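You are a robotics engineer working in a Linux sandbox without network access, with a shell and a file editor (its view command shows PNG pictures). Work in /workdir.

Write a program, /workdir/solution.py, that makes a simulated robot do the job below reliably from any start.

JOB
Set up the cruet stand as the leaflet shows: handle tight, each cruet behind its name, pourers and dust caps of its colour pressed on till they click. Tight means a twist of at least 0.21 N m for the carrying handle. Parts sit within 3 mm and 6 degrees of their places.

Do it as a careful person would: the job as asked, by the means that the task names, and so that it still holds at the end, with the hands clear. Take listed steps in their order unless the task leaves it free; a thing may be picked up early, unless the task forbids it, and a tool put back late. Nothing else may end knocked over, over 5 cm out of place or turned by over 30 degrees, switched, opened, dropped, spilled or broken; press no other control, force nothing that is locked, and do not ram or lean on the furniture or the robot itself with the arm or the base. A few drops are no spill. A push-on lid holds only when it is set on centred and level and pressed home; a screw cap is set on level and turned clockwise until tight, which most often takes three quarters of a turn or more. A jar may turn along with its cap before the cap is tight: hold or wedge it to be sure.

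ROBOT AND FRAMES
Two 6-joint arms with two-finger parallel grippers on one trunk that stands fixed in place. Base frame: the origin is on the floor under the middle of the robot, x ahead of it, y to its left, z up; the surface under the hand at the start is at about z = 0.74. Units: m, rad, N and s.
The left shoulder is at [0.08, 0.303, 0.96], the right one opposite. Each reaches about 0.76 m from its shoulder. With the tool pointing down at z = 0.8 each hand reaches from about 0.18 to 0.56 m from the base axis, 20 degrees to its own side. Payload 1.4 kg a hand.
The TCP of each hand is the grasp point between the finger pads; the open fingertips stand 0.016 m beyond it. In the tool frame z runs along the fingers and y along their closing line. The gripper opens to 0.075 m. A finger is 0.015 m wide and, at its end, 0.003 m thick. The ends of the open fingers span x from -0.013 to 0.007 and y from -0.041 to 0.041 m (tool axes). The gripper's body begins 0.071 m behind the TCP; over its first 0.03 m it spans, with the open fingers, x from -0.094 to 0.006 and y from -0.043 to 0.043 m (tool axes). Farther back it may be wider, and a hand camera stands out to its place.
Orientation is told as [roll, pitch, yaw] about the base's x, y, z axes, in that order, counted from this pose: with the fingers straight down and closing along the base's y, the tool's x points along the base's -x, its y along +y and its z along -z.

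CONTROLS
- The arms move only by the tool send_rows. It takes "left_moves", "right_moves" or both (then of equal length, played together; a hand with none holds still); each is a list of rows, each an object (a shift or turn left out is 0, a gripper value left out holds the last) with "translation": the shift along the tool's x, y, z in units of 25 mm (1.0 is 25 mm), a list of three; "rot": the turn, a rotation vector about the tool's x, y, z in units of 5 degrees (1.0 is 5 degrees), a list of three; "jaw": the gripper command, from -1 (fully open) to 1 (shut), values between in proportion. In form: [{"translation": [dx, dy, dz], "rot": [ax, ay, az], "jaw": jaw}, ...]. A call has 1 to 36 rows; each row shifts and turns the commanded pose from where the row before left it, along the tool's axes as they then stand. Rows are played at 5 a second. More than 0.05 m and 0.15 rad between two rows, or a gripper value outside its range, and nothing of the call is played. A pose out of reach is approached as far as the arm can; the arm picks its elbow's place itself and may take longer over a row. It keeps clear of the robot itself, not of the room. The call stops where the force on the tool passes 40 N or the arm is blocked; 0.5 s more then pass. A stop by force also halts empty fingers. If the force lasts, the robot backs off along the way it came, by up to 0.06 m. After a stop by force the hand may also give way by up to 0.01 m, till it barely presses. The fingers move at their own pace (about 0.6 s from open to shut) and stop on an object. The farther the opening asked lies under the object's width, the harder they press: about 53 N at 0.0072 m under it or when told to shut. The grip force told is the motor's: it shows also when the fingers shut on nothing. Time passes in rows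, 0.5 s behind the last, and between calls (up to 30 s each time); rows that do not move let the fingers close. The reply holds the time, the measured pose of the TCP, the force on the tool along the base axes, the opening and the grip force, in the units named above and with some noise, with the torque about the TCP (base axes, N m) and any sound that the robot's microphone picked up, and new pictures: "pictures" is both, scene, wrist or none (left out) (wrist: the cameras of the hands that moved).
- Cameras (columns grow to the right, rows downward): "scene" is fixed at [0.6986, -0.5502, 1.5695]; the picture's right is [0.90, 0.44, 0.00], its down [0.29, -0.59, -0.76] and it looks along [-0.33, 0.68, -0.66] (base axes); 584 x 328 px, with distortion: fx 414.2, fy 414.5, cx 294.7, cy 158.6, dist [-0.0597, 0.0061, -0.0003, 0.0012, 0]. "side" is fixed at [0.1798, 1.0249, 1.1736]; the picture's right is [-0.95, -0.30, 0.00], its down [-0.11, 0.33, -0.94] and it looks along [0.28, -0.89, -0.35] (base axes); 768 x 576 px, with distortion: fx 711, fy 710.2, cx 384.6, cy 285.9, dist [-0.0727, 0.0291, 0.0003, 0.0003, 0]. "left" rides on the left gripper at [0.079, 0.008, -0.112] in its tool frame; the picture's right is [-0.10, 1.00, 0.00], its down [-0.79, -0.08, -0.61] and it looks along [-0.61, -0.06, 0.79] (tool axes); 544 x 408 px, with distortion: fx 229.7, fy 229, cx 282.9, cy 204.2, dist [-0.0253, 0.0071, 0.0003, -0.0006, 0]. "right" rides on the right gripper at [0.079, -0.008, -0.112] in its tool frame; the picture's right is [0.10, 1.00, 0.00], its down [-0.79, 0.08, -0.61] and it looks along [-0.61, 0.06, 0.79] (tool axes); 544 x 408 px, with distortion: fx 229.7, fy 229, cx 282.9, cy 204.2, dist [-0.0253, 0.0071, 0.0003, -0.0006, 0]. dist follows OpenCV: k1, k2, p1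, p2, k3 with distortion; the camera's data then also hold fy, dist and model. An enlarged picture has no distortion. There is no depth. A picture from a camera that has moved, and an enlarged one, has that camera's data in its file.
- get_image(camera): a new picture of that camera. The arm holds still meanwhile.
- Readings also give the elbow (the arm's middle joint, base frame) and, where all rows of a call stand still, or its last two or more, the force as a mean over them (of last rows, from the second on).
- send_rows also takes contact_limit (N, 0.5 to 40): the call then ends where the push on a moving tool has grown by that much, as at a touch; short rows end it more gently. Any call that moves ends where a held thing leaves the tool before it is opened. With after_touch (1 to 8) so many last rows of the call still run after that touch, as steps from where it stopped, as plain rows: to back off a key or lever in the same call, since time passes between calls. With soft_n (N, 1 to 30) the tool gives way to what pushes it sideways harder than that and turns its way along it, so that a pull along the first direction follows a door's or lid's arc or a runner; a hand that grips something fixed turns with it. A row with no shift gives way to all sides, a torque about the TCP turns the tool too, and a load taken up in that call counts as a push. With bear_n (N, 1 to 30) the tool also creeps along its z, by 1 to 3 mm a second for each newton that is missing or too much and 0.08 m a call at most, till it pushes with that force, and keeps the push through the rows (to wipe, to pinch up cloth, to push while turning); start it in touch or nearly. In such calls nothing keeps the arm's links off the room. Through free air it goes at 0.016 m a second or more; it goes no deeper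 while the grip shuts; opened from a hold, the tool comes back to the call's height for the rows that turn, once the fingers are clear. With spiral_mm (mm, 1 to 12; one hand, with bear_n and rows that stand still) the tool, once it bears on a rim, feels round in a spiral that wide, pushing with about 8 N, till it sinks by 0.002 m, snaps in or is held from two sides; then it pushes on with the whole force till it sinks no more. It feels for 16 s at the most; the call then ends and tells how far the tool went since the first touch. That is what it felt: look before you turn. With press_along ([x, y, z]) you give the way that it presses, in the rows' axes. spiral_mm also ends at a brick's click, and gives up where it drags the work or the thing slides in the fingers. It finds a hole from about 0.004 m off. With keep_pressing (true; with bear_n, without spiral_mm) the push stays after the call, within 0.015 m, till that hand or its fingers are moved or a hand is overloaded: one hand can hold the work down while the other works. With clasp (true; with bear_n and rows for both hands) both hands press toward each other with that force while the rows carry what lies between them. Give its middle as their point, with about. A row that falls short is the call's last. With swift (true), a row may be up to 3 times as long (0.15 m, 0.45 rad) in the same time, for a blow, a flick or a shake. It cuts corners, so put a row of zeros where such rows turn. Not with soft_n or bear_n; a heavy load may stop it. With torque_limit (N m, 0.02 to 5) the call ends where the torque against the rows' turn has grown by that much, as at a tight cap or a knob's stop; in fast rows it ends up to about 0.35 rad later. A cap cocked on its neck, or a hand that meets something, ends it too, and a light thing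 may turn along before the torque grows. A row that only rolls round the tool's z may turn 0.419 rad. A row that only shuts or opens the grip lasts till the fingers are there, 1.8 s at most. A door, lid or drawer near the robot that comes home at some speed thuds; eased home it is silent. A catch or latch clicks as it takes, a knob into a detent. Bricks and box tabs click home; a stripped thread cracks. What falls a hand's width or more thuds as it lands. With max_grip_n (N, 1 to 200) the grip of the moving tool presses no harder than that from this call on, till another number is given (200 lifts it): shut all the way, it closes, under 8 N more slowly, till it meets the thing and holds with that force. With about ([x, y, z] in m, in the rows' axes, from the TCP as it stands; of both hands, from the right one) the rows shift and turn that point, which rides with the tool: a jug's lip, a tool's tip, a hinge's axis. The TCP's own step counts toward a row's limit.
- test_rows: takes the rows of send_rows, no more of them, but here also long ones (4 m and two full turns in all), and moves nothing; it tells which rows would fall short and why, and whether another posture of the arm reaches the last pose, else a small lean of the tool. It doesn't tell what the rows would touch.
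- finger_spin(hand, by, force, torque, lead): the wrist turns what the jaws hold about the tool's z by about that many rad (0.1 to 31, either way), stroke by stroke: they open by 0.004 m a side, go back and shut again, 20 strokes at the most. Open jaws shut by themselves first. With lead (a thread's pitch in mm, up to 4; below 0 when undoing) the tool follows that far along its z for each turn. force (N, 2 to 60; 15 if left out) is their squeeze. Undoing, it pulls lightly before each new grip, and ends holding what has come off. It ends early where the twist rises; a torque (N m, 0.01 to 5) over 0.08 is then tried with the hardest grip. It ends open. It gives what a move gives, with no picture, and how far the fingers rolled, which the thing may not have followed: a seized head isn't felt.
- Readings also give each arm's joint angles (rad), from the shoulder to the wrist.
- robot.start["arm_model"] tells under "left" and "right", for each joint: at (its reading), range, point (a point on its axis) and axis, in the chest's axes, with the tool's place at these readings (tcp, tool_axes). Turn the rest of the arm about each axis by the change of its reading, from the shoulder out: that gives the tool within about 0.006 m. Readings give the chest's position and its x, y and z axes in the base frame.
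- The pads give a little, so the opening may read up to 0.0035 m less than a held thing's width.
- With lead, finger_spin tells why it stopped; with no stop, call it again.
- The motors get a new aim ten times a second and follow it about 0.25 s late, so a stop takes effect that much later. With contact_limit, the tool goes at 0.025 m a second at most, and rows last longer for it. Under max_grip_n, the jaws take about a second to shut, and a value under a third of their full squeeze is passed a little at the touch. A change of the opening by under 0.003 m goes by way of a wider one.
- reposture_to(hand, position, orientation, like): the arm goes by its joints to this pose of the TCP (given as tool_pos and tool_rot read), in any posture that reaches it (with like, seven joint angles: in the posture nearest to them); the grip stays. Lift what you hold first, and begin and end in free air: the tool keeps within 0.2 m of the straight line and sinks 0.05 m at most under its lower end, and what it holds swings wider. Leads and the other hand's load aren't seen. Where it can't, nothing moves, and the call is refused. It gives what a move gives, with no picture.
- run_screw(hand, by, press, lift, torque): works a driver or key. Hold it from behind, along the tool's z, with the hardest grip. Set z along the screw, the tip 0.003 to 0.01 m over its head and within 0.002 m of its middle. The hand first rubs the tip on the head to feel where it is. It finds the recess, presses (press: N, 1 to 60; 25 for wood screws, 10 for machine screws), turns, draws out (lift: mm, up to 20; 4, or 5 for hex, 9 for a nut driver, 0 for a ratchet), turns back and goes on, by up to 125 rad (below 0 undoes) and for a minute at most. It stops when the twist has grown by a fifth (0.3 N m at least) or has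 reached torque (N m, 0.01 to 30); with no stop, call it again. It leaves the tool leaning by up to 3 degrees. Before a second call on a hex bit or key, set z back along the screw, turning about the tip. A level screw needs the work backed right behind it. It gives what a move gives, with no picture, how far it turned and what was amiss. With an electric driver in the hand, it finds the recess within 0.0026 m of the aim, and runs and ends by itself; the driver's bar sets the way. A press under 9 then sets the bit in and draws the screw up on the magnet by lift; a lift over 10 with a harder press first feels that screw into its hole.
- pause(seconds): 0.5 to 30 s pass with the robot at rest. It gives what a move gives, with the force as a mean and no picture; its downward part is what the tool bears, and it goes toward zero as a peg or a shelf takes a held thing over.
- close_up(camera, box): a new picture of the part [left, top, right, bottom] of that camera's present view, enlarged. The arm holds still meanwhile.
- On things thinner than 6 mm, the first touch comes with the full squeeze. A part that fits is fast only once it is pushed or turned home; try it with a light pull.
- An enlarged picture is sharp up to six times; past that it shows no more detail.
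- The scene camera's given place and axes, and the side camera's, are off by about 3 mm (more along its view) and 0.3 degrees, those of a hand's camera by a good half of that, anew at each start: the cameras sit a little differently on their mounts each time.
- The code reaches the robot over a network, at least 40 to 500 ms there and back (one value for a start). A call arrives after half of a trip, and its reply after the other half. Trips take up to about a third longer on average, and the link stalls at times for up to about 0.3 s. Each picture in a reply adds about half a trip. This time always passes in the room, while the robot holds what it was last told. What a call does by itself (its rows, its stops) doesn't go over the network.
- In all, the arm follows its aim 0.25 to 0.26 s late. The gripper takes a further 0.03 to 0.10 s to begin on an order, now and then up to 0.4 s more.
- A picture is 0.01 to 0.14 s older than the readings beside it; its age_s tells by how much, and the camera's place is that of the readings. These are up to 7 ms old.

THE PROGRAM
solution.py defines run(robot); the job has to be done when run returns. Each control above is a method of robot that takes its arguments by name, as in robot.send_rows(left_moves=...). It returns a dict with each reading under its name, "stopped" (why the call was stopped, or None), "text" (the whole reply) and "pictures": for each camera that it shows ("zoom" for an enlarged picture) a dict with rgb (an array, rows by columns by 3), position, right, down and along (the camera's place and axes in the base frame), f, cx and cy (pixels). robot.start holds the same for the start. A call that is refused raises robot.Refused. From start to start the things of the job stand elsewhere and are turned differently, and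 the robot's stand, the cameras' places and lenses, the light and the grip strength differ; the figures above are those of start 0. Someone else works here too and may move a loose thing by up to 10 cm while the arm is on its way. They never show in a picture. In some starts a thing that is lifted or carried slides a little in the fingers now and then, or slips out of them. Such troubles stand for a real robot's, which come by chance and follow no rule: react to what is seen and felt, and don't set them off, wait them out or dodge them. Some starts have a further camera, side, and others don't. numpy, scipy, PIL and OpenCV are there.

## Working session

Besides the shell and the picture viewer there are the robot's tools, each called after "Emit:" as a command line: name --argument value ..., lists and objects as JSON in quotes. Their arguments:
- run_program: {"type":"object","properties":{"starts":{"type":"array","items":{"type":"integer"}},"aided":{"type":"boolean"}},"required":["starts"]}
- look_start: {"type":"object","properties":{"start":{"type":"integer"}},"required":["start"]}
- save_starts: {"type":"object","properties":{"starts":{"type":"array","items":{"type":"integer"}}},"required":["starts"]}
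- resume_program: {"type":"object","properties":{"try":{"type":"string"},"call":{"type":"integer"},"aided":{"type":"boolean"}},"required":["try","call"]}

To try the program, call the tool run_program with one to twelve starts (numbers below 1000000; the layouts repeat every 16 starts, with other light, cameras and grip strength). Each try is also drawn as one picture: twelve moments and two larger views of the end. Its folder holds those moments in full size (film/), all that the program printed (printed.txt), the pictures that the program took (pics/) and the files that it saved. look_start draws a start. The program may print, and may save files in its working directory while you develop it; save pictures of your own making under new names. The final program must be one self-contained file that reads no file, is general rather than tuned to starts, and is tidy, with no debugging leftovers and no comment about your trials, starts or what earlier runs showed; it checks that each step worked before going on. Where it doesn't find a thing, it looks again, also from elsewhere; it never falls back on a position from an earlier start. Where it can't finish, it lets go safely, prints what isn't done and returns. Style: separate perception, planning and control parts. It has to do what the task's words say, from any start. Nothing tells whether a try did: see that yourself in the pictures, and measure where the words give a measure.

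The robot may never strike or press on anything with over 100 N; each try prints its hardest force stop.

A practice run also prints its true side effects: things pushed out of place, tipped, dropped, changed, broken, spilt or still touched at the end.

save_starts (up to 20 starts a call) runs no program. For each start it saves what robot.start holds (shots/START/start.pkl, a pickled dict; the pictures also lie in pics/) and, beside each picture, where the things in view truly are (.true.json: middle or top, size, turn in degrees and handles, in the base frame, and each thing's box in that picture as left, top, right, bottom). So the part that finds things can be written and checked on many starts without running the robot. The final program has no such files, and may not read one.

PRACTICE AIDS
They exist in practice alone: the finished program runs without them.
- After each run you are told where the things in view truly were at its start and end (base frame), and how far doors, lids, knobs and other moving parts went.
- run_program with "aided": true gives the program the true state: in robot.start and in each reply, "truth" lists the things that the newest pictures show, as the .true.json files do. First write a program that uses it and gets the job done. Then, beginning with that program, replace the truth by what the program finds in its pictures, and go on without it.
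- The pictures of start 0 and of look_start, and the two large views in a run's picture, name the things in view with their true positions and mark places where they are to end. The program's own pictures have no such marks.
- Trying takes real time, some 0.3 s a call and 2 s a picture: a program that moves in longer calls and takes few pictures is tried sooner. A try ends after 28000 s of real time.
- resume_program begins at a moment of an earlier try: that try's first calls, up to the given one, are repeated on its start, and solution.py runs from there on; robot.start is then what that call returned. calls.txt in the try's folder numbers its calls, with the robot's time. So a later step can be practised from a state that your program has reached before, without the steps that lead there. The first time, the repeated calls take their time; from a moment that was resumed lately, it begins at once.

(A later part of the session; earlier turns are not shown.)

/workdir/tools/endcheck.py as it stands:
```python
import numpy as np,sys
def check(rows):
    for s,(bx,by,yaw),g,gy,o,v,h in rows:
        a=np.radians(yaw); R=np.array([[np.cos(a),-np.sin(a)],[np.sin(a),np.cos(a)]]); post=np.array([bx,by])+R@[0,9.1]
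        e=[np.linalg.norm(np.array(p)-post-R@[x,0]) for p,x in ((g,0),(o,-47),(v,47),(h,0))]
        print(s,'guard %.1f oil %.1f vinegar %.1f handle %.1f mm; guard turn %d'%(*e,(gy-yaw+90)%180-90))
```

View /workdir/v/a.jpg

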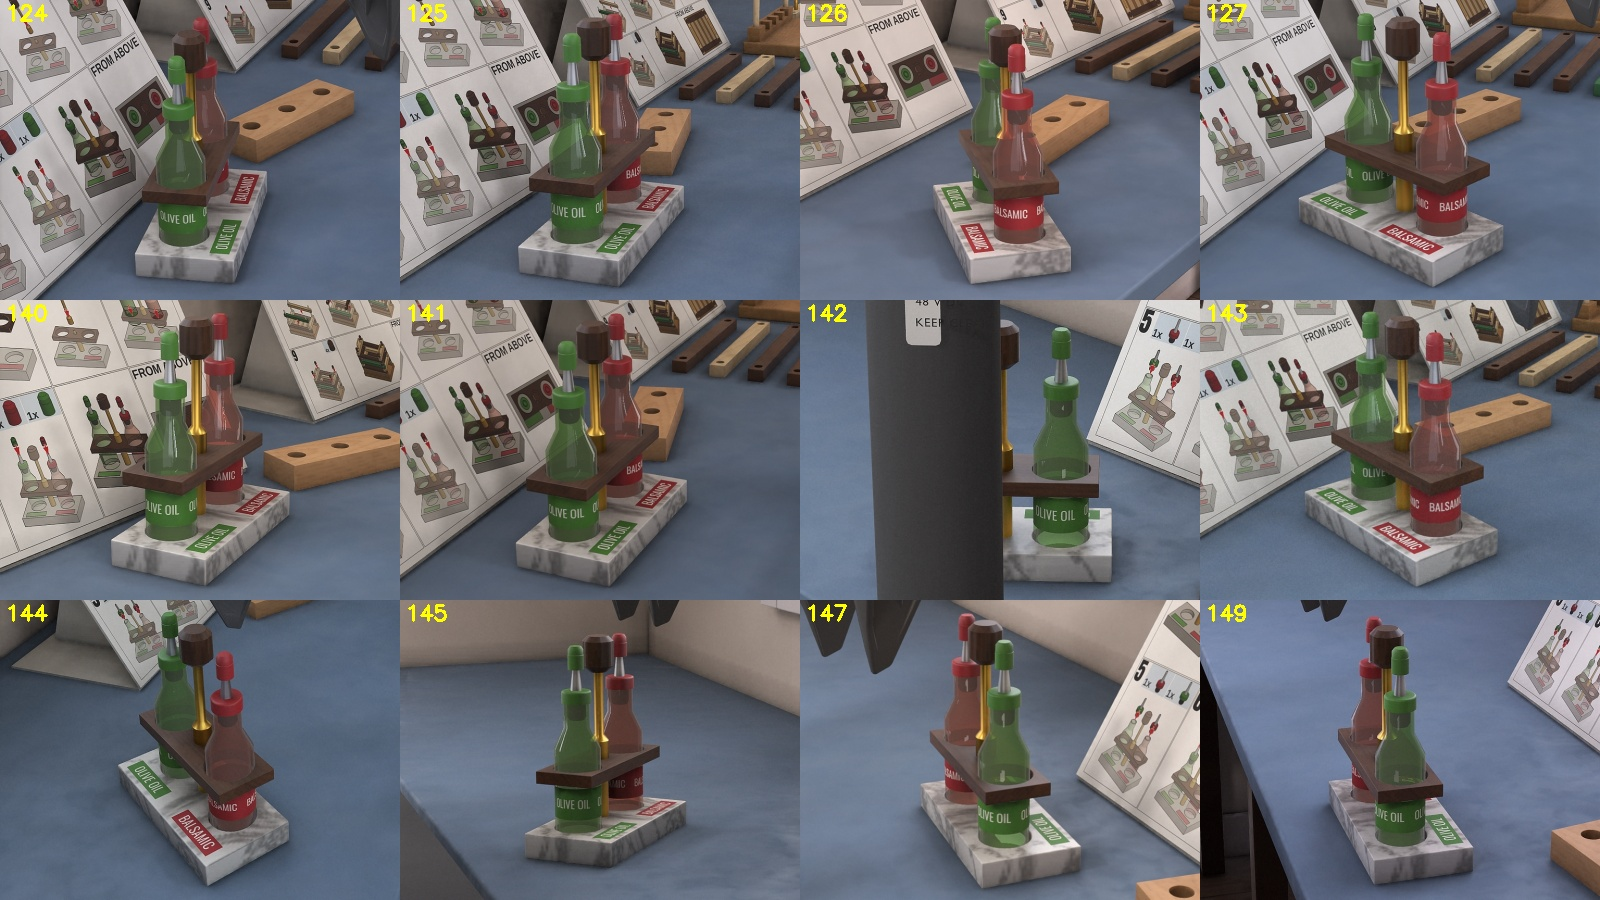

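View /workdir/runs/029_start147/film.png

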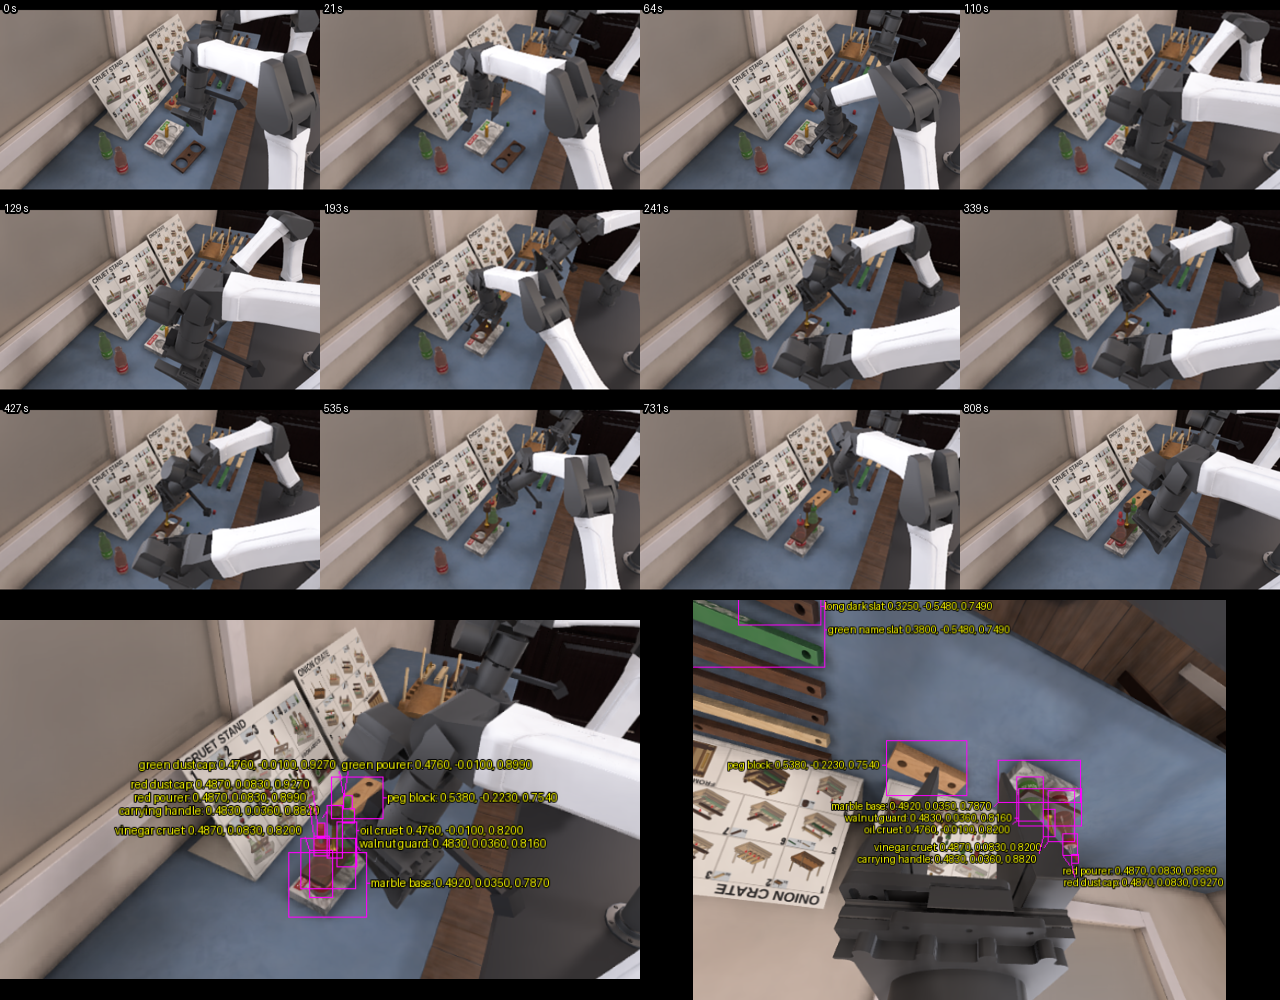

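Emit:
run_program --starts '[210,211,212,213,214,215,216,217,218,219,222,224]'

```text
start 210: the program ran to its end; ended at 733 s after 498 calls; force stops 0; side effects: none; picture: runs/030_start210/film.png
truly, at the start (base frame, m): marble base middle [0.4, 0.064, 0.787], turned -90.0 degrees; walnut guard middle [0.28, 0.22, 0.746], turned -173.0 degrees; oil cruet middle [0.478, 0.227, 0.804], turned -35.0 degrees; vinegar cruet middle [0.289, 0.3, 0.804], turned 173.0 degrees; carrying handle middle [0.451, -0.207, 0.806], turned -93.0 degrees; green pourer middle [0.455, -0.148, 0.783], turned -93.0 degrees; green dust cap middle [0.306, 0.008, 0.751], turned -60.0 degrees; red pourer middle [0.458, -0.09, 0.783], turned -93.0 degrees; red dust cap middle [0.303, -0.106, 0.751], turned -87.0 degrees; peg block middle [0.454, -0.15, 0.754], turned -93.0 degrees; leaflet middle [0.643, 0.117, 0.873], turned -93.0 degrees; green name slat middle [0.33, -0.498, 0.749], turned -90.0 degrees; long dark slat middle [0.275, -0.498, 0.749], turned -90.0 degrees; long dark slat middle [0.385, -0.498, 0.749], turned -90.0 degrees
truly, at the end (base frame, m): marble base middle [0.4, 0.064, 0.787], turned -90.0 degrees; walnut guard middle [0.409, 0.064, 0.816], turned 90.0 degrees; oil cruet middle [0.409, 0.111, 0.82], turned -127.0 degrees; vinegar cruet middle [0.409, 0.017, 0.82], turned 162.0 degrees; carrying handle middle [0.409, 0.064, 0.882], turned -11.0 degrees; green pourer middle [0.409, 0.111, 0.899], turned -134.0 degrees; green dust cap middle [0.409, 0.111, 0.927], turned -19.0 degrees; red pourer middle [0.409, 0.017, 0.899], turned -3.0 degrees; red dust cap middle [0.409, 0.017, 0.927], turned -166.0 degrees; peg block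 middle [0.454, -0.15, 0.754], turned -93.0 degrees; long dark slat middle [0.275, -0.498, 0.749], turned -90.0 degrees; green name slat middle [0.33, -0.498, 0.749], turned -90.0 degrees; long dark slat middle [0.385, -0.498, 0.749], turned -90.0 degrees; long dark slat middle [0.44, -0.498, 0.749], turned -90.0 degrees; leaflet middle [0.643, 0.117, 0.873], turned -93.0 degrees; long pale slat middle [0.495, -0.498, 0.749], turned -90.0 degrees
The cruet stand is set up.

start 211: the program ran to its end; ended at 732 s after 526 calls; force stops 0; side effects: none; picture: runs/030_start211/film.png
truly, at the start (base frame, m): marble base middle [0.492, 0.035, 0.787], turned 84.0 degrees; walnut guard middle [0.367, 0.075, 0.746], turned 75.0 degrees; oil cruet middle [0.658, 0.215, 0.804], turned 160.0 degrees; vinegar cruet middle [0.567, 0.243, 0.804], turned -116.0 degrees; carrying handle middle [0.529, -0.28, 0.806], turned -101.0 degrees; green pourer middle [0.54, -0.221, 0.783], turned -101.0 degrees; green dust cap middle [0.432, -0.083, 0.751], turned -87.0 degrees; red pourer middle [0.55, -0.164, 0.783], turned -101.0 degrees; red dust cap middle [0.345, -0.215, 0.751], turned -130.0 degrees; long dark slat middle [0.325, -0.548, 0.749], turned -90.0 degrees; green name slat middle [0.38, -0.548, 0.749], turned -90.0 degrees; long dark slat middle [0.435, -0.548, 0.749], turned -90.0 degrees; long dark slat middle [0.49, -0.548, 0.749], turned -90.0 degrees; floor board middle [0.325, -0.773, 0.747], turned -90.0 degrees; long pale slat middle [0.545, -0.548, 0.749], turned -90.0 degrees; floor board middle [0.387, -0.773, 0.747], turned -90.0 degrees
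truly, at the end (base frame, m): marble base middle [0.492, 0.035, 0.787], turned 84.0 degrees; walnut guard middle [0.482, 0.036, 0.816], turned 83.0 degrees; oil cruet middle [0.478, -0.01, 0.82], turned -172.0 degrees; vinegar cruet middle [0.487, 0.083, 0.82], turned 159.0 degrees; carrying handle middle [0.483, 0.036, 0.882], turned -35.0 degrees; green pourer middle [0.478, -0.01, 0.899], turned -27.0 degrees; green dust cap middle [0.478, -0.01, 0.927], turned -92.0 degrees; red pourer middle [0.487, 0.083, 0.899], turned -136.0 degrees; red dust cap middle [0.487, 0.083, 0.927], turned -64.0 degrees; peg block middle [0.539, -0.224, 0.754], turned -100.0 degrees; long dark slat middle [0.325, -0.548, 0.749], turned -90.0 degrees; green name slat middle [0.38, -0.548, 0.749], turned -90.0 degrees
The cruet stand is set up.

start 212: the program ran to its end; ended at 885 s after 455 calls; force stops 0; side effects: none; picture: runs/030_start212/film.png
truly, at the start (base frame, m): marble base middle [0.269, 0.062, 0.787], turned 169.0 degrees; walnut guard middle [0.238, -0.159, 0.746], turned 65.0 degrees; oil cruet middle [0.436, 0.039, 0.804], turned -7.0 degrees; vinegar cruet middle [0.43, 0.157, 0.804], turned -85.0 degrees; carrying handle middle [0.42, -0.293, 0.806], turned -109.0 degrees; green pourer middle [0.439, -0.236, 0.783], turned -109.0 degrees; green dust cap middle [0.338, -0.06, 0.751], turned -118.0 degrees; red pourer middle [0.458, -0.181, 0.783], turned -109.0 degrees; red dust cap middle [0.329, -0.225, 0.751], turned -121.0 degrees; peg block middle [0.438, -0.238, 0.754], turned -109.0 degrees; leaflet middle [0.611, 0.14, 0.873], turned -87.0 degrees; long dark slat middle [0.335, -0.548, 0.749], turned -90.0 degrees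; long dark slat middle [0.39, -0.548, 0.749], turned -90.0 degrees; green name slat middle [0.28, -0.548, 0.749], turned -90.0 degrees; long pale slat middle [0.445, -0.548, 0.749], turned -90.0 degrees; long dark slat middle [0.225, -0.548, 0.749], turned -90.0 degrees
truly, at the end (base frame, m): marble base middle [0.269, 0.062, 0.787], turned 170.0 degrees; walnut guard middle [0.268, 0.053, 0.816], turned -11.0 degrees; oil cruet middle [0.314, 0.045, 0.82], turned -38.0 degrees; vinegar cruet middle [0.222, 0.061, 0.82], turned -95.0 degrees; carrying handle middle [0.268, 0.053, 0.882], turned -8.0 degrees; green pourer middle [0.314, 0.045, 0.899], turned -80.0 degrees; green dust cap middle [0.314, 0.045, 0.927], turned -138.0 degrees; red pourer middle [0.222, 0.061, 0.899], turned -118.0 degrees; red dust cap middle [0.222, 0.061, 0.927], turned -59.0 degrees; peg block middle [0.438, -0.238, 0.754], turned -110.0 degrees; leaflet middle [0.611, 0.14, 0.873], turned -87.0 degrees; green name slat middle [0.28, -0.548, 0.749], turned -90.0 degrees; long dark slat middle [0.335, -0.548, 0.749], turned -90.0 degrees; long dark slat middle [0.225, -0.548, 0.749], turned -90.0 degrees; long dark slat middle [0.39, -0.548, 0.749], turned -90.0 degrees; long pale slat middle [0.445, -0.548, 0.749], turned -90.0 degrees
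The cruet stand is set up.

start 213: the program ran to its end; ended at 803 s after 448 calls; force stops 0; side effects: none; picture: runs/030_start213/film.png
truly, at the start (base frame, m): marble base middle [0.406, -0.073, 0.787], turned 91.0 degrees; walnut guard middle [0.42, 0.242, 0.746], turned -66.0 degrees; oil cruet middle [0.544, 0.213, 0.804], turned 168.0 degrees; vinegar cruet middle [0.538, 0.334, 0.804], turned 160.0 degrees; carrying handle middle [0.579, -0.288, 0.806], turned -80.0 degrees; green pourer middle [0.569, -0.229, 0.783], turned -80.0 degrees; green dust cap middle [0.482, -0.156, 0.751], turned 79.0 degrees; red pourer middle [0.559, -0.172, 0.783], turned -80.0 degrees; red dust cap middle [0.547, -0.078, 0.751], turned 128.0 degrees; peg block middle [0.569, -0.231, 0.754], turned -80.0 degrees; long dark slat middle [0.375, -0.548, 0.749], turned -90.0 degrees; green name slat middle [0.43, -0.548, 0.749], turned -90.0 degrees; long dark slat middle [0.485, -0.548, 0.749], turned -90.0 degrees
truly, at the end (base frame, m): marble base middle [0.405, -0.073, 0.787], turned 90.0 degrees; walnut guard middle [0.396, -0.072, 0.816], turned -90.0 degrees; oil cruet middle [0.396, -0.119, 0.82], turned -167.0 degrees; vinegar cruet middle [0.396, -0.026, 0.82], turned 68.0 degrees; carrying handle middle [0.396, -0.073, 0.882], turned -12.0 degrees; green pourer middle [0.396, -0.119, 0.899], turned 10.0 degrees; green dust cap middle [0.396, -0.119, 0.927], turned 79.0 degrees; red pourer middle [0.396, -0.026, 0.899], turned 30.0 degrees; red dust cap middle [0.396, -0.026, 0.927], turned 88.0 degrees; peg block middle [0.568, -0.231, 0.754], turned -80.0 degrees; long dark slat middle [0.375, -0.548, 0.749], turned -90.0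 degrees; green name slat middle [0.43, -0.548, 0.749], turned -90.0 degrees
The cruet stand is set up.

start 214: the program ran to its end; ended at 839 s after 453 calls; force stops 0; side effects: none; picture: runs/030_start214/film.png
truly, at the start (base frame, m): marble base middle [0.407, 0.118, 0.787], turned -84.0 degrees; walnut guard middle [0.275, 0.263, 0.746], turned -86.0 degrees; oil cruet middle [0.464, 0.301, 0.804], turned -49.0 degrees; vinegar cruet middle [0.402, 0.389, 0.804], turned -53.0 degrees; carrying handle middle [0.431, -0.182, 0.806], turned -108.0 degrees; green pourer middle [0.45, -0.125, 0.783], turned -108.0 degrees; green dust cap middle [0.264, -0.051, 0.751], turned -60.0 degrees; red pourer middle [0.467, -0.07, 0.783], turned -108.0 degrees; red dust cap middle [0.233, 0.001, 0.751], turned -67.0 degrees; peg block middle [0.449, -0.127, 0.754], turned -108.0 degrees; leaflet middle [0.619, 0.13, 0.873], turned -90.0 degrees
truly, at the end (base frame, m): marble base middle [0.407, 0.118, 0.787], turned -84.0 degrees; walnut guard middle [0.416, 0.119, 0.816], turned -84.0 degrees; oil cruet middle [0.411, 0.166, 0.82], turned -134.0 degrees; vinegar cruet middle [0.421, 0.072, 0.82], turned -67.0 degrees; carrying handle middle [0.416, 0.119, 0.882], turned -9.0 degrees; green pourer middle [0.411, 0.166, 0.899], turned -163.0 degrees; green dust cap middle [0.411, 0.166, 0.927], turned 14.0 degrees; red pourer middle [0.421, 0.072, 0.899], turned -13.0 degrees; red dust cap middle [0.421, 0.072, 0.927], turned -31.0 degrees; peg block middle [0.448, -0.126, 0.754], turned -108.0 degrees; green name slat middle [0.28, -0.448, 0.749], turned -90.0 degrees; long dark slat middle [0.335, -0.448, 0.749], turned -90.0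 degrees; long dark slat middle [0.225, -0.448, 0.749], turned -90.0 degrees; long dark slat middle [0.39, -0.448, 0.749], turned -90.0 degrees; long pale slat middle [0.445, -0.448, 0.749], turned -90.0 degrees; leaflet middle [0.619, 0.13, 0.873], turned -90.0 degrees
The cruet stand is set up.

start 215: the program ran to its end; ended at 639 s after 459 calls; force stops 0; side effects: none; picture: runs/030_start215/film.png
truly, at the start (base frame, m): marble base middle [0.442, 0.072, 0.787], turned -18.0 degrees; walnut guard middle [0.283, 0.021, 0.746], turned 99.0 degrees; oil cruet middle [0.474, 0.234, 0.804], turned -123.0 degrees; vinegar cruet middle [0.55, 0.295, 0.804], turned 109.0 degrees; carrying handle middle [0.465, -0.195, 0.806], turned -105.0 degrees; green pourer middle [0.481, -0.137, 0.783], turned -105.0 degrees; green dust cap middle [0.355, -0.086, 0.751], turned -81.0 degrees; red pourer middle [0.496, -0.081, 0.783], turned -105.0 degrees; red dust cap middle [0.308, -0.164, 0.751], turned -129.0 degrees; peg block middle [0.48, -0.139, 0.754], turned -105.0 degrees; long dark slat middle [0.275, -0.498, 0.749], turned -90.0 degrees; green name slat middle [0.33, -0.498, 0.749], turned -90.0 degrees; long dark slat middle [0.385, -0.498, 0.749], turned -90.0 degrees; leaflet middle [0.677, 0.035, 0.873], turned -88.0 degrees; long dark slat middle [0.44, -0.498, 0.749], turned -90.0 degrees
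truly, at the end (base frame, m): marble base middle [0.442, 0.072, 0.787], turned -18.0 degrees; walnut guard middle [0.445, 0.081, 0.816], turned 162.0 degrees; oil cruet middle [0.399, 0.095, 0.82], turned -143.0 degrees; vinegar cruet middle [0.49, 0.067, 0.82], turned 90.0 degrees; carrying handle middle [0.445, 0.081, 0.882], turned -42.0 degrees; green pourer middle [0.399, 0.095, 0.899], turned -104.0 degrees; green dust cap middle [0.399, 0.095, 0.927], turned -119.0 degrees; red pourer middle [0.49, 0.067, 0.899], turned -13.0 degrees; red dust cap middle [0.49, 0.067, 0.927], turned -28.0 degrees; peg block middle [0.48, -0.138, 0.754], turned -106.0 degrees; long dark slat middle [0.275, -0.498, 0.749], turned -90.0 degrees; green name slat middle [0.33, -0.498, 0.749], turned -90.0 degrees; long dark slat middle [0.385, -0.498, 0.749], turned -90.0 degrees; long dark slat middle [0.44, -0.498, 0.749], turned -90.0 degrees; long pale slat middle [0.495, -0.498, 0.749], turned -90.0 degrees
The cruet stand is set up.

start 216: the program ran to its end; ended at 666 s after 414 calls; force stops 0; side effects: none; picture: runs/030_start216/film.png
truly, at the start (base frame, m): marble base middle [0.299, 0.046, 0.787], turned -82.0 degrees; walnut guard middle [0.286, 0.307, 0.746], turned -69.0 degrees; oil cruet middle [0.439, 0.262, 0.804], turned -167.0 degrees; vinegar cruet middle [0.512, 0.377, 0.804], turned -122.0 degrees; carrying handle middle [0.44, -0.114, 0.806], turned -91.0 degrees; green pourer middle [0.441, -0.054, 0.783], turned -91.0 degrees; green dust cap middle [0.33, -0.089, 0.751], turned -168.0 degrees; red pourer middle [0.442, 0.004, 0.783], turned -91.0 degrees; red dust cap middle [0.291, -0.149, 0.751], turned 104.0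 degrees; peg block middle [0.441, -0.056, 0.754], turned -91.0 degrees; leaflet middle [0.6, 0.07, 0.873], turned -93.0 degrees; green name slat middle [0.28, -0.498, 0.749], turned -90.0 degrees; long dark slat middle [0.335, -0.498, 0.749], turned -90.0 degrees; long dark slat middle [0.225, -0.498, 0.749], turned -90.0 degrees; long dark slat middle [0.39, -0.498, 0.749], turned -90.0 degrees; long pale slat middle [0.445, -0.498, 0.749], turned -90.0 degrees
truly, at the end (base frame, m): marble base middle [0.299, 0.046, 0.787], turned -82.0 degrees; walnut guard middle [0.308, 0.047, 0.816], turned -82.0 degrees; oil cruet middle [0.302, 0.093, 0.82], turned 112.0 degrees; vinegar cruet middle [0.314, 0.0, 0.82], turned 131.0 degrees; carrying handle middle [0.308, 0.047, 0.882], turned -32.0 degrees; green pourer middle [0.302, 0.093, 0.899], turned -173.0 degrees; green dust cap middle [0.302, 0.093, 0.927], turned 139.0 degrees; red pourer middle [0.314, 0.0, 0.899], turned -24.0 degrees; red dust cap middle [0.314, 0.0, 0.927], turned 41.0 degrees; peg block middle [0.44, -0.055, 0.754], turned -91.0 degrees; green name slat middle [0.28, -0.498, 0.749], turned -90.0 degrees; leaflet middle [0.6, 0.07, 0.873], turned -93.0 degrees; long dark slat middle [0.335, -0.498, 0.749], turned -90.0 degrees; long dark slat middle [0.225, -0.498, 0.749], turned -90.0 degrees; long dark slat middle [0.39, -0.498, 0.749], turned -90.0 degrees; long pale slat middle [0.445, -0.498, 0.749], turned -90.0 degrees
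The cruet stand is set up.

start 217: the program ran to its end; ended at 725 s after 464 calls; force stops 0; side effects: none; picture: runs/030_start217/film.png
truly, at the start (base frame, m): marble base middle [0.441, 0.074, 0.787], turned 120.0 degrees; walnut guard middle [0.299, 0.177, 0.746], turned 80.0 degrees; oil cruet middle [0.413, 0.256, 0.804], turned -18.0 degrees; vinegar cruet middle [0.402, 0.401, 0.804], turned -148.0 degrees; carrying handle middle [0.455, -0.212, 0.806], turned -85.0 degrees; green pourer middle [0.45, -0.152, 0.783], turned -85.0 degrees; green dust cap middle [0.337, -0.068, 0.751], turned -100.0 degrees; red pourer middle [0.445, -0.095, 0.783], turned -85.0 degrees; red dust cap middle [0.233, -0.058, 0.751], turned -29.0 degrees; peg block middle [0.45, -0.154, 0.754], turned -85.0 degrees; green name slat middle [0.33, -0.498, 0.749], turned -90.0 degrees; long dark slat middle [0.275, -0.498, 0.749], turned -90.0 degrees
truly, at the end (base frame, m): marble base middle [0.441, 0.074, 0.787], turned 120.0 degrees; walnut guard middle [0.433, 0.07, 0.816], turned 120.0 degrees; oil cruet middle [0.457, 0.028, 0.82], turned 5.0 degrees; vinegar cruet middle [0.41, 0.11, 0.82], turned 150.0 degrees; carrying handle middle [0.433, 0.069, 0.882], turned -14.0 degrees; green pourer middle [0.457, 0.028, 0.899], turned 1.0 degrees; green dust cap middle [0.457, 0.028, 0.927], turned -141.0 degrees; red pourer middle [0.41, 0.11, 0.899], turned -134.0 degrees; red dust cap middle [0.41, 0.11, 0.927], turned 11.0 degrees; peg block middle [0.449, -0.155, 0.754], turned -85.0 degrees; long dark slat middle [0.275, -0.498, 0.749], turned -90.0 degrees; green name slat middle [0.33, -0.498, 0.749], turned -90.0 degrees;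 long dark slat middle [0.385, -0.498, 0.749], turned -90.0 degrees; long dark slat middle [0.44, -0.498, 0.749], turned -90.0 degrees; leaflet middle [0.66, 0.149, 0.873], turned -95.0 degrees; long pale slat middle [0.495, -0.498, 0.749], turned -90.0 degrees
The cruet stand is set up.

start 218: the program ran to its end; ended at 734 s after 542 calls; force stops 0; side effects: none; picture: runs/030_start218/film.png
truly, at the start (base frame, m): marble base middle [0.462, 0.058, 0.787], turned 131.0 degrees; walnut guard middle [0.297, 0.221, 0.746], turned -89.0 degrees; oil cruet middle [0.424, 0.249, 0.804], turned -30.0 degrees; vinegar cruet middle [0.548, 0.351, 0.804], turned 78.0 degrees; carrying handle middle [0.441, -0.233, 0.806], turned -89.0 degrees; green pourer middle [0.439, -0.173, 0.783], turned -89.0 degrees; green dust cap middle [0.298, -0.045, 0.751], turned -43.0 degrees; red pourer middle [0.438, -0.115, 0.783], turned -89.0 degrees; red dust cap middle [0.497, -0.136, 0.751], turned -1.0 degrees; long dark slat middle [0.275, -0.498, 0.749], turned -90.0 degrees; green name slat middle [0.33, -0.498, 0.749], turned -90.0 degrees; long dark slat middle [0.385, -0.498, 0.749], turned -90.0 degrees; long dark slat middle [0.44, -0.498, 0.749], turned -90.0 degrees; long pale slat middle [0.495, -0.498, 0.749], turned -90.0 degrees; floor board middle [0.275, -0.723, 0.747], turned -90.0 degrees; floor board middle [0.337, -0.723, 0.747], turned -90.0 degrees
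truly, at the end (base frame, m): marble base middle [0.462, 0.058, 0.787], turned 131.0 degrees; walnut guard middle [0.455, 0.052, 0.816], turned -49.0 degrees; oil cruet middle [0.485, 0.016, 0.82], turned 18.0 degrees; vinegar cruet middle [0.424, 0.089, 0.82], turned 30.0 degrees; carrying handle middle [0.455, 0.052, 0.882], turned -28.0 degrees; green pourer middle [0.485, 0.016, 0.899], turned 4.0 degrees; green dust cap middle [0.485, 0.016, 0.927], turned 12.0 degrees; red pourer middle [0.424, 0.089, 0.899], turned -76.0 degrees; red dust cap middle [0.424, 0.089, 0.927], turned 53.0 degrees; peg block middle [0.438, -0.174, 0.754], turned -88.0 degrees; long dark slat middle [0.275, -0.498, 0.749], turned -90.0 degrees; green name slat middle [0.33, -0.498, 0.749], turned -90.0 degrees; long dark slat middle [0.385, -0.498, 0.749], turned -90.0 degrees; long dark slat middle [0.44, -0.498, 0.749], turned -90.0 degrees; long pale slat middle [0.495, -0.498, 0.749], turned -90.0 degrees; leaflet middle [0.679, 0.088, 0.873], turned -90.0 degrees
The cruet stand is set up.

start 219: the program ran to its end; ended at 791 s after 551 calls; force stops 0; side effects: none; picture: runs/030_start219/film.png
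truly, at the start (base frame, m): marble base middle [0.468, 0.048, 0.787], turned 91.0 degrees; walnut guard middle [0.285, 0.141, 0.746], turned -67.0 degrees; oil cruet middle [0.377, 0.278, 0.804], turned -112.0 degrees; vinegar cruet middle [0.305, 0.415, 0.804], turned -133.0 degrees; carrying handle middle [0.454, -0.244, 0.806], turned -86.0 degrees; green pourer middle [0.449, -0.185, 0.783], turned -86.0 degrees; green dust cap middle [0.305, -0.069, 0.751], turned -125.0 degrees; red pourer middle [0.445, -0.127, 0.783], turned -86.0 degrees; red dust cap middle [0.369, -0.024, 0.751], turned -139.0 degrees; long dark slat middle [0.275, -0.498, 0.749], turned -90.0 degrees; green name slat middle [0.33, -0.498, 0.749], turned -90.0 degrees; long dark slat middle [0.385, -0.498, 0.749], turned -90.0 degrees; long dark slat middle [0.44, -0.498, 0.749], turned -90.0 degrees; long pale slat middle [0.495, -0.498, 0.749], turned -90.0 degrees; floor board middle [0.275, -0.723, 0.747], turned -90.0 degrees; floor board middle [0.337, -0.723, 0.747], turned -90.0 degrees
truly, at the end (base frame, m): marble base middle [0.467, 0.048, 0.787], turned 91.0 degrees; walnut guard middle [0.459, 0.048, 0.816], turned -89.0 degrees; oil cruet middle [0.459, 0.001, 0.82], turned -101.0 degrees; vinegar cruet middle [0.457, 0.095, 0.82], turned 68.0 degrees; carrying handle middle [0.458, 0.048, 0.882], turned -15.0 degrees; green pourer middle [0.459, 0.001, 0.899], turned -4.0 degrees; green dust cap middle [0.459, 0.001, 0.927], turned -73.0 degrees; red pourer middle [0.457, 0.095, 0.899], turned -134.0 degrees; red dust cap middle [0.457, 0.095, 0.927], turned -106.0 degrees; peg block middle [0.448, -0.186, 0.754], turned -85.0 degrees; long dark slat middle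 [0.275, -0.498, 0.749], turned -90.0 degrees; green name slat middle [0.328, -0.499, 0.749], turned -90.0 degrees; long dark slat middle [0.385, -0.498, 0.749], turned -90.0 degrees; long dark slat middle [0.44, -0.498, 0.749], turned -90.0 degrees; long pale slat middle [0.495, -0.498, 0.749], turned -90.0 degrees; long dark slat middle [0.55, -0.498, 0.749], turned -90.0 degrees
guard: the guard is not where it was
green cap: the fingers did not close on the green cap
The cruet stand is set up.

start 222: the program ran to its end; ended at 980 s after 554 calls; force stops 0; side effects: none; picture: runs/030_start222/film.png
truly, at the start (base frame, m): marble base middle [0.54, 0.034, 0.787], turned 92.0 degrees; walnut guard middle [0.322, -0.115, 0.746], turned -135.0 degrees; oil cruet middle [0.706, 0.101, 0.804], turned -152.0 degrees; vinegar cruet middle [0.748, 0.227, 0.804], turned -21.0 degrees; carrying handle middle [0.392, -0.248, 0.806], turned -132.0 degrees; green pourer middle [0.432, -0.204, 0.783], turned -132.0 degrees; green dust cap middle [0.359, 0.006, 0.751], turned -119.0 degrees; red pourer middle [0.471, -0.16, 0.783], turned -132.0 degrees; red dust cap middle [0.408, -0.131, 0.751], turned -121.0 degrees; peg block middle [0.431, -0.205, 0.754], turned -132.0 degrees; green name slat middle [0.093, -0.373, 0.749], turned -135.0 degrees; long dark slat middle [0.054, -0.334, 0.749], turned -135.0 degrees; long dark slat middle [0.132, -0.412, 0.749], turned -135.0 degrees; long dark slat middle [0.171, -0.451, 0.749], turned -135.0 degrees; leaflet middle [0.712, -0.241, 0.873], turned -133.0 degrees; long pale slat middle [0.21, -0.49, 0.749], turned -135.0 degrees
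truly, at the end (base frame, m): marble base middle [0.54, 0.034, 0.787], turned 92.0 degrees; walnut guard middle [0.531, 0.033, 0.816], turned -88.0 degrees; oil cruet middle [0.532, -0.013, 0.82], turned -100.0 degrees; vinegar cruet middle [0.53, 0.081, 0.82], turned -99.0 degrees; carrying handle middle [0.531, 0.034, 0.882], turned -48.0 degrees; green pourer middle [0.532, -0.013, 0.899], turned -70.0 degrees; green dust cap middle [0.532, -0.013, 0.927], turned -78.0 degrees; red pourer middle [0.53, 0.081, 0.899], turned -99.0 degrees; red dust cap middle [0.53, 0.081, 0.927], turned -7.0 degrees; peg block middle [0.431, -0.203, 0.754], turned -132.0 degrees; green name slat middle [0.093, -0.373, 0.749], turned -135.0 degrees; long dark slat middle [0.132, -0.412, 0.749], turned -135.0 degrees; long dark slat middle [0.054, -0.334, 0.749], turned -135.0 degrees; long dark slat middle [0.171, -0.451, 0.749], turned -135.0 degrees; long pale slat middle [0.21, -0.49, 0.749], turned -135.0 degrees; long dark slat middle [0.249, -0.529, 0.749], turned -135.0 degrees
red cap: the red cap is not where it was
The cruet stand is set up.

start 224: the program ran to its end; ended at 823 s after 484 calls; force stops 0; side effects: none; picture: runs/030_start224/film.png
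truly, at the start (base frame, m): marble base middle [0.461, 0.498, 0.787], turned 145.0 degrees; walnut guard middle [0.45, 0.211, 0.746], turned -122.0 degrees; oil cruet middle [0.56, 0.168, 0.804], turned -105.0 degrees; vinegar cruet middle [0.463, 0.348, 0.804], turned -157.0 degrees; carrying handle middle [0.502, -0.039, 0.806], turned -124.0 degrees; green pourer middle [0.535, 0.011, 0.783], turned -124.0 degrees; green dust cap middle [0.381, -0.004, 0.751], turned -64.0 degrees; red pourer middle [0.568, 0.06, 0.783], turned -124.0 degrees; red dust cap middle [0.301, -0.086, 0.751], turned -112.0 degrees; long dark slat middle [0.325, -0.448, 0.749], turned -90.0 degrees; green name slat middle [0.38, -0.448, 0.749], turned -90.0 degrees; long dark slat middle [0.435, -0.448, 0.749], turned -90.0 degrees; long dark slat middle [0.49, -0.448, 0.749], turned -90.0 degrees; long pale slat middle [0.545, -0.448, 0.749], turned -90.0 degrees; floor board middle [0.325, -0.673, 0.747], turned -90.0 degrees; long dark slat middle [0.6, -0.448, 0.749], turned -90.0 degrees
truly, at the end (base frame, m): marble base middle [0.461, 0.496, 0.787], turned 144.0 degrees; walnut guard middle [0.456, 0.489, 0.816], turned 144.0 degrees; oil cruet middle [0.494, 0.461, 0.82], turned -15.0 degrees; vinegar cruet middle [0.417, 0.516, 0.82], turned 166.0 degrees; carrying handle middle [0.455, 0.489, 0.882], turned -12.0 degrees; green pourer middle [0.494, 0.461, 0.899], turned -30.0 degrees; green dust cap middle [0.494, 0.461, 0.927], turned -21.0 degrees; red pourer middle [0.417, 0.516, 0.899], turned -162.0 degrees; red dust cap middle [0.417, 0.516, 0.927], turned 20.0 degrees; long dark slat middle [0.325, -0.448, 0.749], turned -90.0 degrees; green name slat middle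 [0.38, -0.448, 0.749], turned -90.0 degrees; long dark slat middle [0.435, -0.448, 0.749], turned -90.0 degrees; long dark slat middle [0.49, -0.448, 0.749], turned -90.0 degrees; long pale slat middle [0.545, -0.448, 0.749], turned -90.0 degrees; peg block middle [0.533, 0.011, 0.754], turned -124.0 degrees
The cruet stand is set up.
```

```bash
cd /workdir/tools && python - <<'E'
from endcheck import check
check([(210,(400,64,-90),(409,64),90,(409,111),(409,17),(409,64)),
(211,(492,35,84),(482,36),83,(478,-10),(487,83),(483,36)),
(212,(269,62,170),(268,53),-11,(314,45),(222,61),(268,53)),
(213,(405,-73,90),(396,-72),-90,(396,-119),(396,-26),(396,-73)),
(214,(407,118,-84),(416,119),-84,(411,166),(421,72),(416,119)),
(215,(442,72,-18),(445,81),162,(399,95),(490,67),(445,81)),
(216,(299,46,-82),(308,47),-82,(302,93),(314,0),(308,47)),
(217,(441,74,120),(433,70),120,(457,28),(410,110),(433,69)),
(218,(462,58,131),(455,52),-49,(485,16),(424,89),(455,52)),
(219,(467,48,91),(459,48),-89,(459,1),(457,95),(458,48)),
(222,(540,34,92),(531,33),-88,(532,-13),(530,81),(531,34)),
(224,(461,496,144),(456,489),144,(494,461),(417,516),(455,489))])
E
cd ..; ls runs/030_start219/pics | grep png | grep -v zoom | tr '\n' ' '; ls runs/030_start219/film
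```

```text
210 guard 0.1 oil 0.1 vinegar 0.1 handle 0.1 mm; guard turn 0
211 guard 1.0 oil 0.8 vinegar 0.9 handle 0.1 mm; guard turn -1
212 guard 0.6 oil 0.3 vinegar 0.9 handle 0.6 mm; guard turn -1
213 guard 1.0 oil 1.0 vinegar 0.1 handle 0.1 mm; guard turn 0
214 guard 0.1 oil 0.3 vinegar 0.2 handle 0.1 mm; guard turn 0
215 guard 0.4 oil 1.1 vinegar 1.0 handle 0.4 mm; guard turn 0
216 guard 0.3 oil 1.0 vinegar 0.9 handle 0.3 mm; guard turn 0
217 guard 0.6 oil 0.8 vinegar 0.4 handle 0.5 mm; guard turn 0
218 guard 0.1 oil 1.1 vinegar 1.5 handle 0.1 mm; guard turn 0
219 guard 1.1 oil 0.3 vinegar 0.2 handle 0.2 mm; guard turn 0
222 guard 0.7 oil 0.6 vinegar 0.8 handle 0.3 mm; guard turn 0
224 guard 0.5 oil 0.3 vinegar 0.7 handle 0.7 mm; guard turn 0
000_left.png 000_right.png 000_scene.png 000_side.png 006_scene.png 007_side.png 008_left.png 009_right.png 018_left.png 022_left.png 027_right.png 031_right.png 036_left.png 050_scene.png 051_side.png 052_left.png 053_right.png 054_scene.png 055_side.png 056_left.png 057_right.png 074_right.png 117_right.png 305_right.png 356_left.png 405_right.png 442_left.png 487_right.png 507_scene.png 508_side.png 509_left.png 510_right.png 511_scene.png 512_side.png 513_left.png 514_right.png 520_left.png 560_left.png 00_0s.png
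01_19s.png
02_75s.png
03_106s.png
04_150s.png
05_189s.png
06_277s.png
07_348s.png
08_483s.png
09_599s.png
10_726s.png
11_791s.png
```

View /workdir/runs/030_start219/film.png

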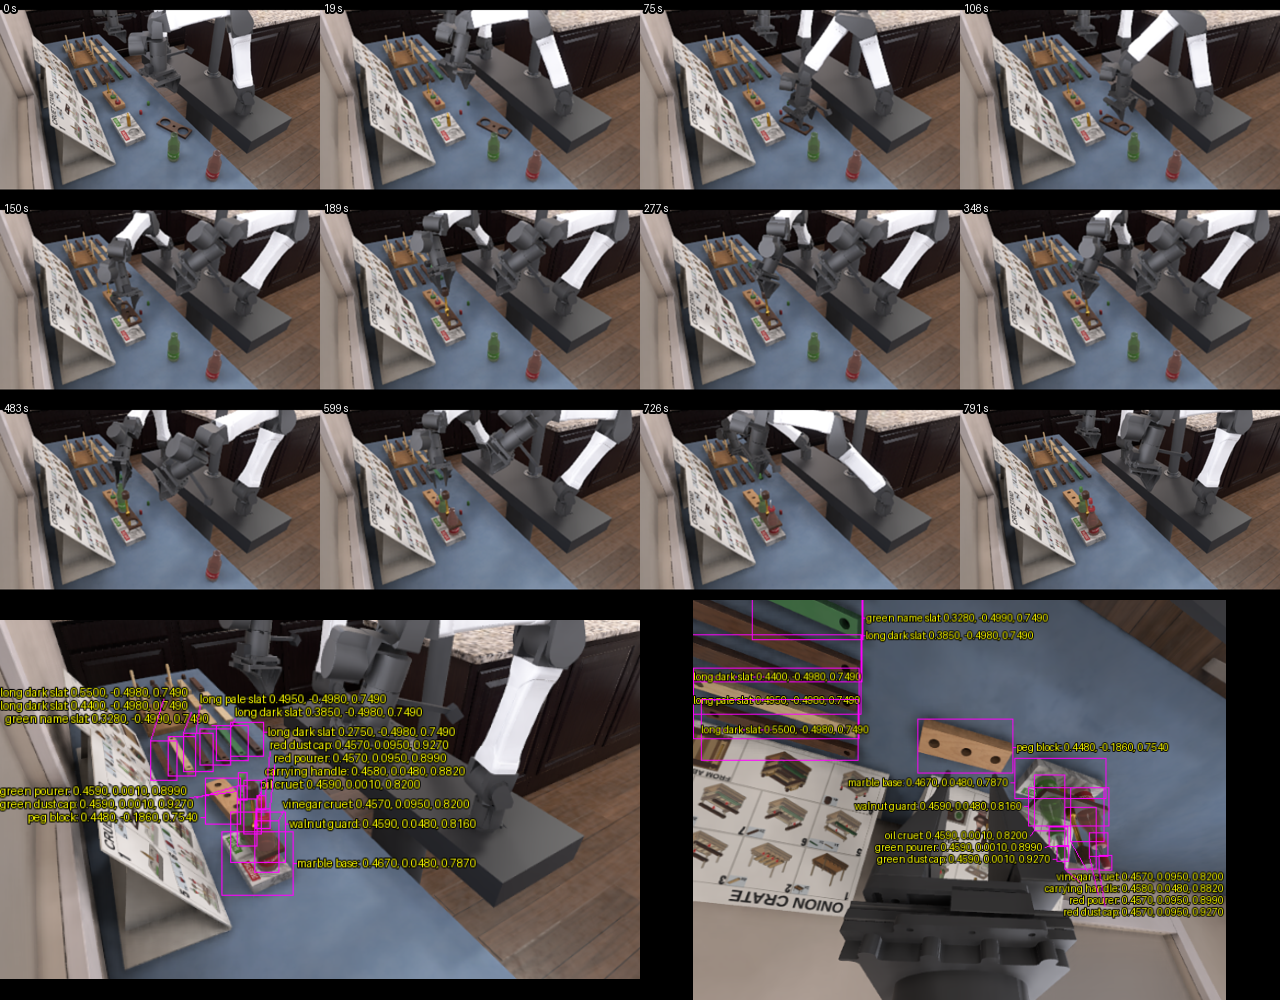

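```bash
cd /workdir && python - <<'E'
import glob,cv2,numpy as np,os
d='/workdir/runs/030_start219/pics/'
fs=[f for f in sorted(glob.glob(d+'*.png')) if 487<=int(os.path.basename(f)[:3])<=530 and not os.path.basename(f)[:3] in ('511','512','513','514','508')]
T=[]
for f in fs[:12]:
    im=cv2.imread(f); s=min(400/im.shape[1],300/im.shape[0]); im=cv2.resize(im,None,fx=s,fy=s,interpolation=cv2.INTER_AREA)
    t=np.zeros((300,400,3),np.uint8); t[:im.shape[0],:im.shape[1]]=im; cv2.putText(t,os.path.basename(f),(5,20),0,.6,(0,255,255),2); T.append(t)
T+=[T[0]*0]*(12-len(T))
cv2.imwrite('/workdir/v/a.jpg',np.vstack([np.hstack(T[i:i+4]) for i in range(0,12,4)]))
E
```

```text
(no output)
```

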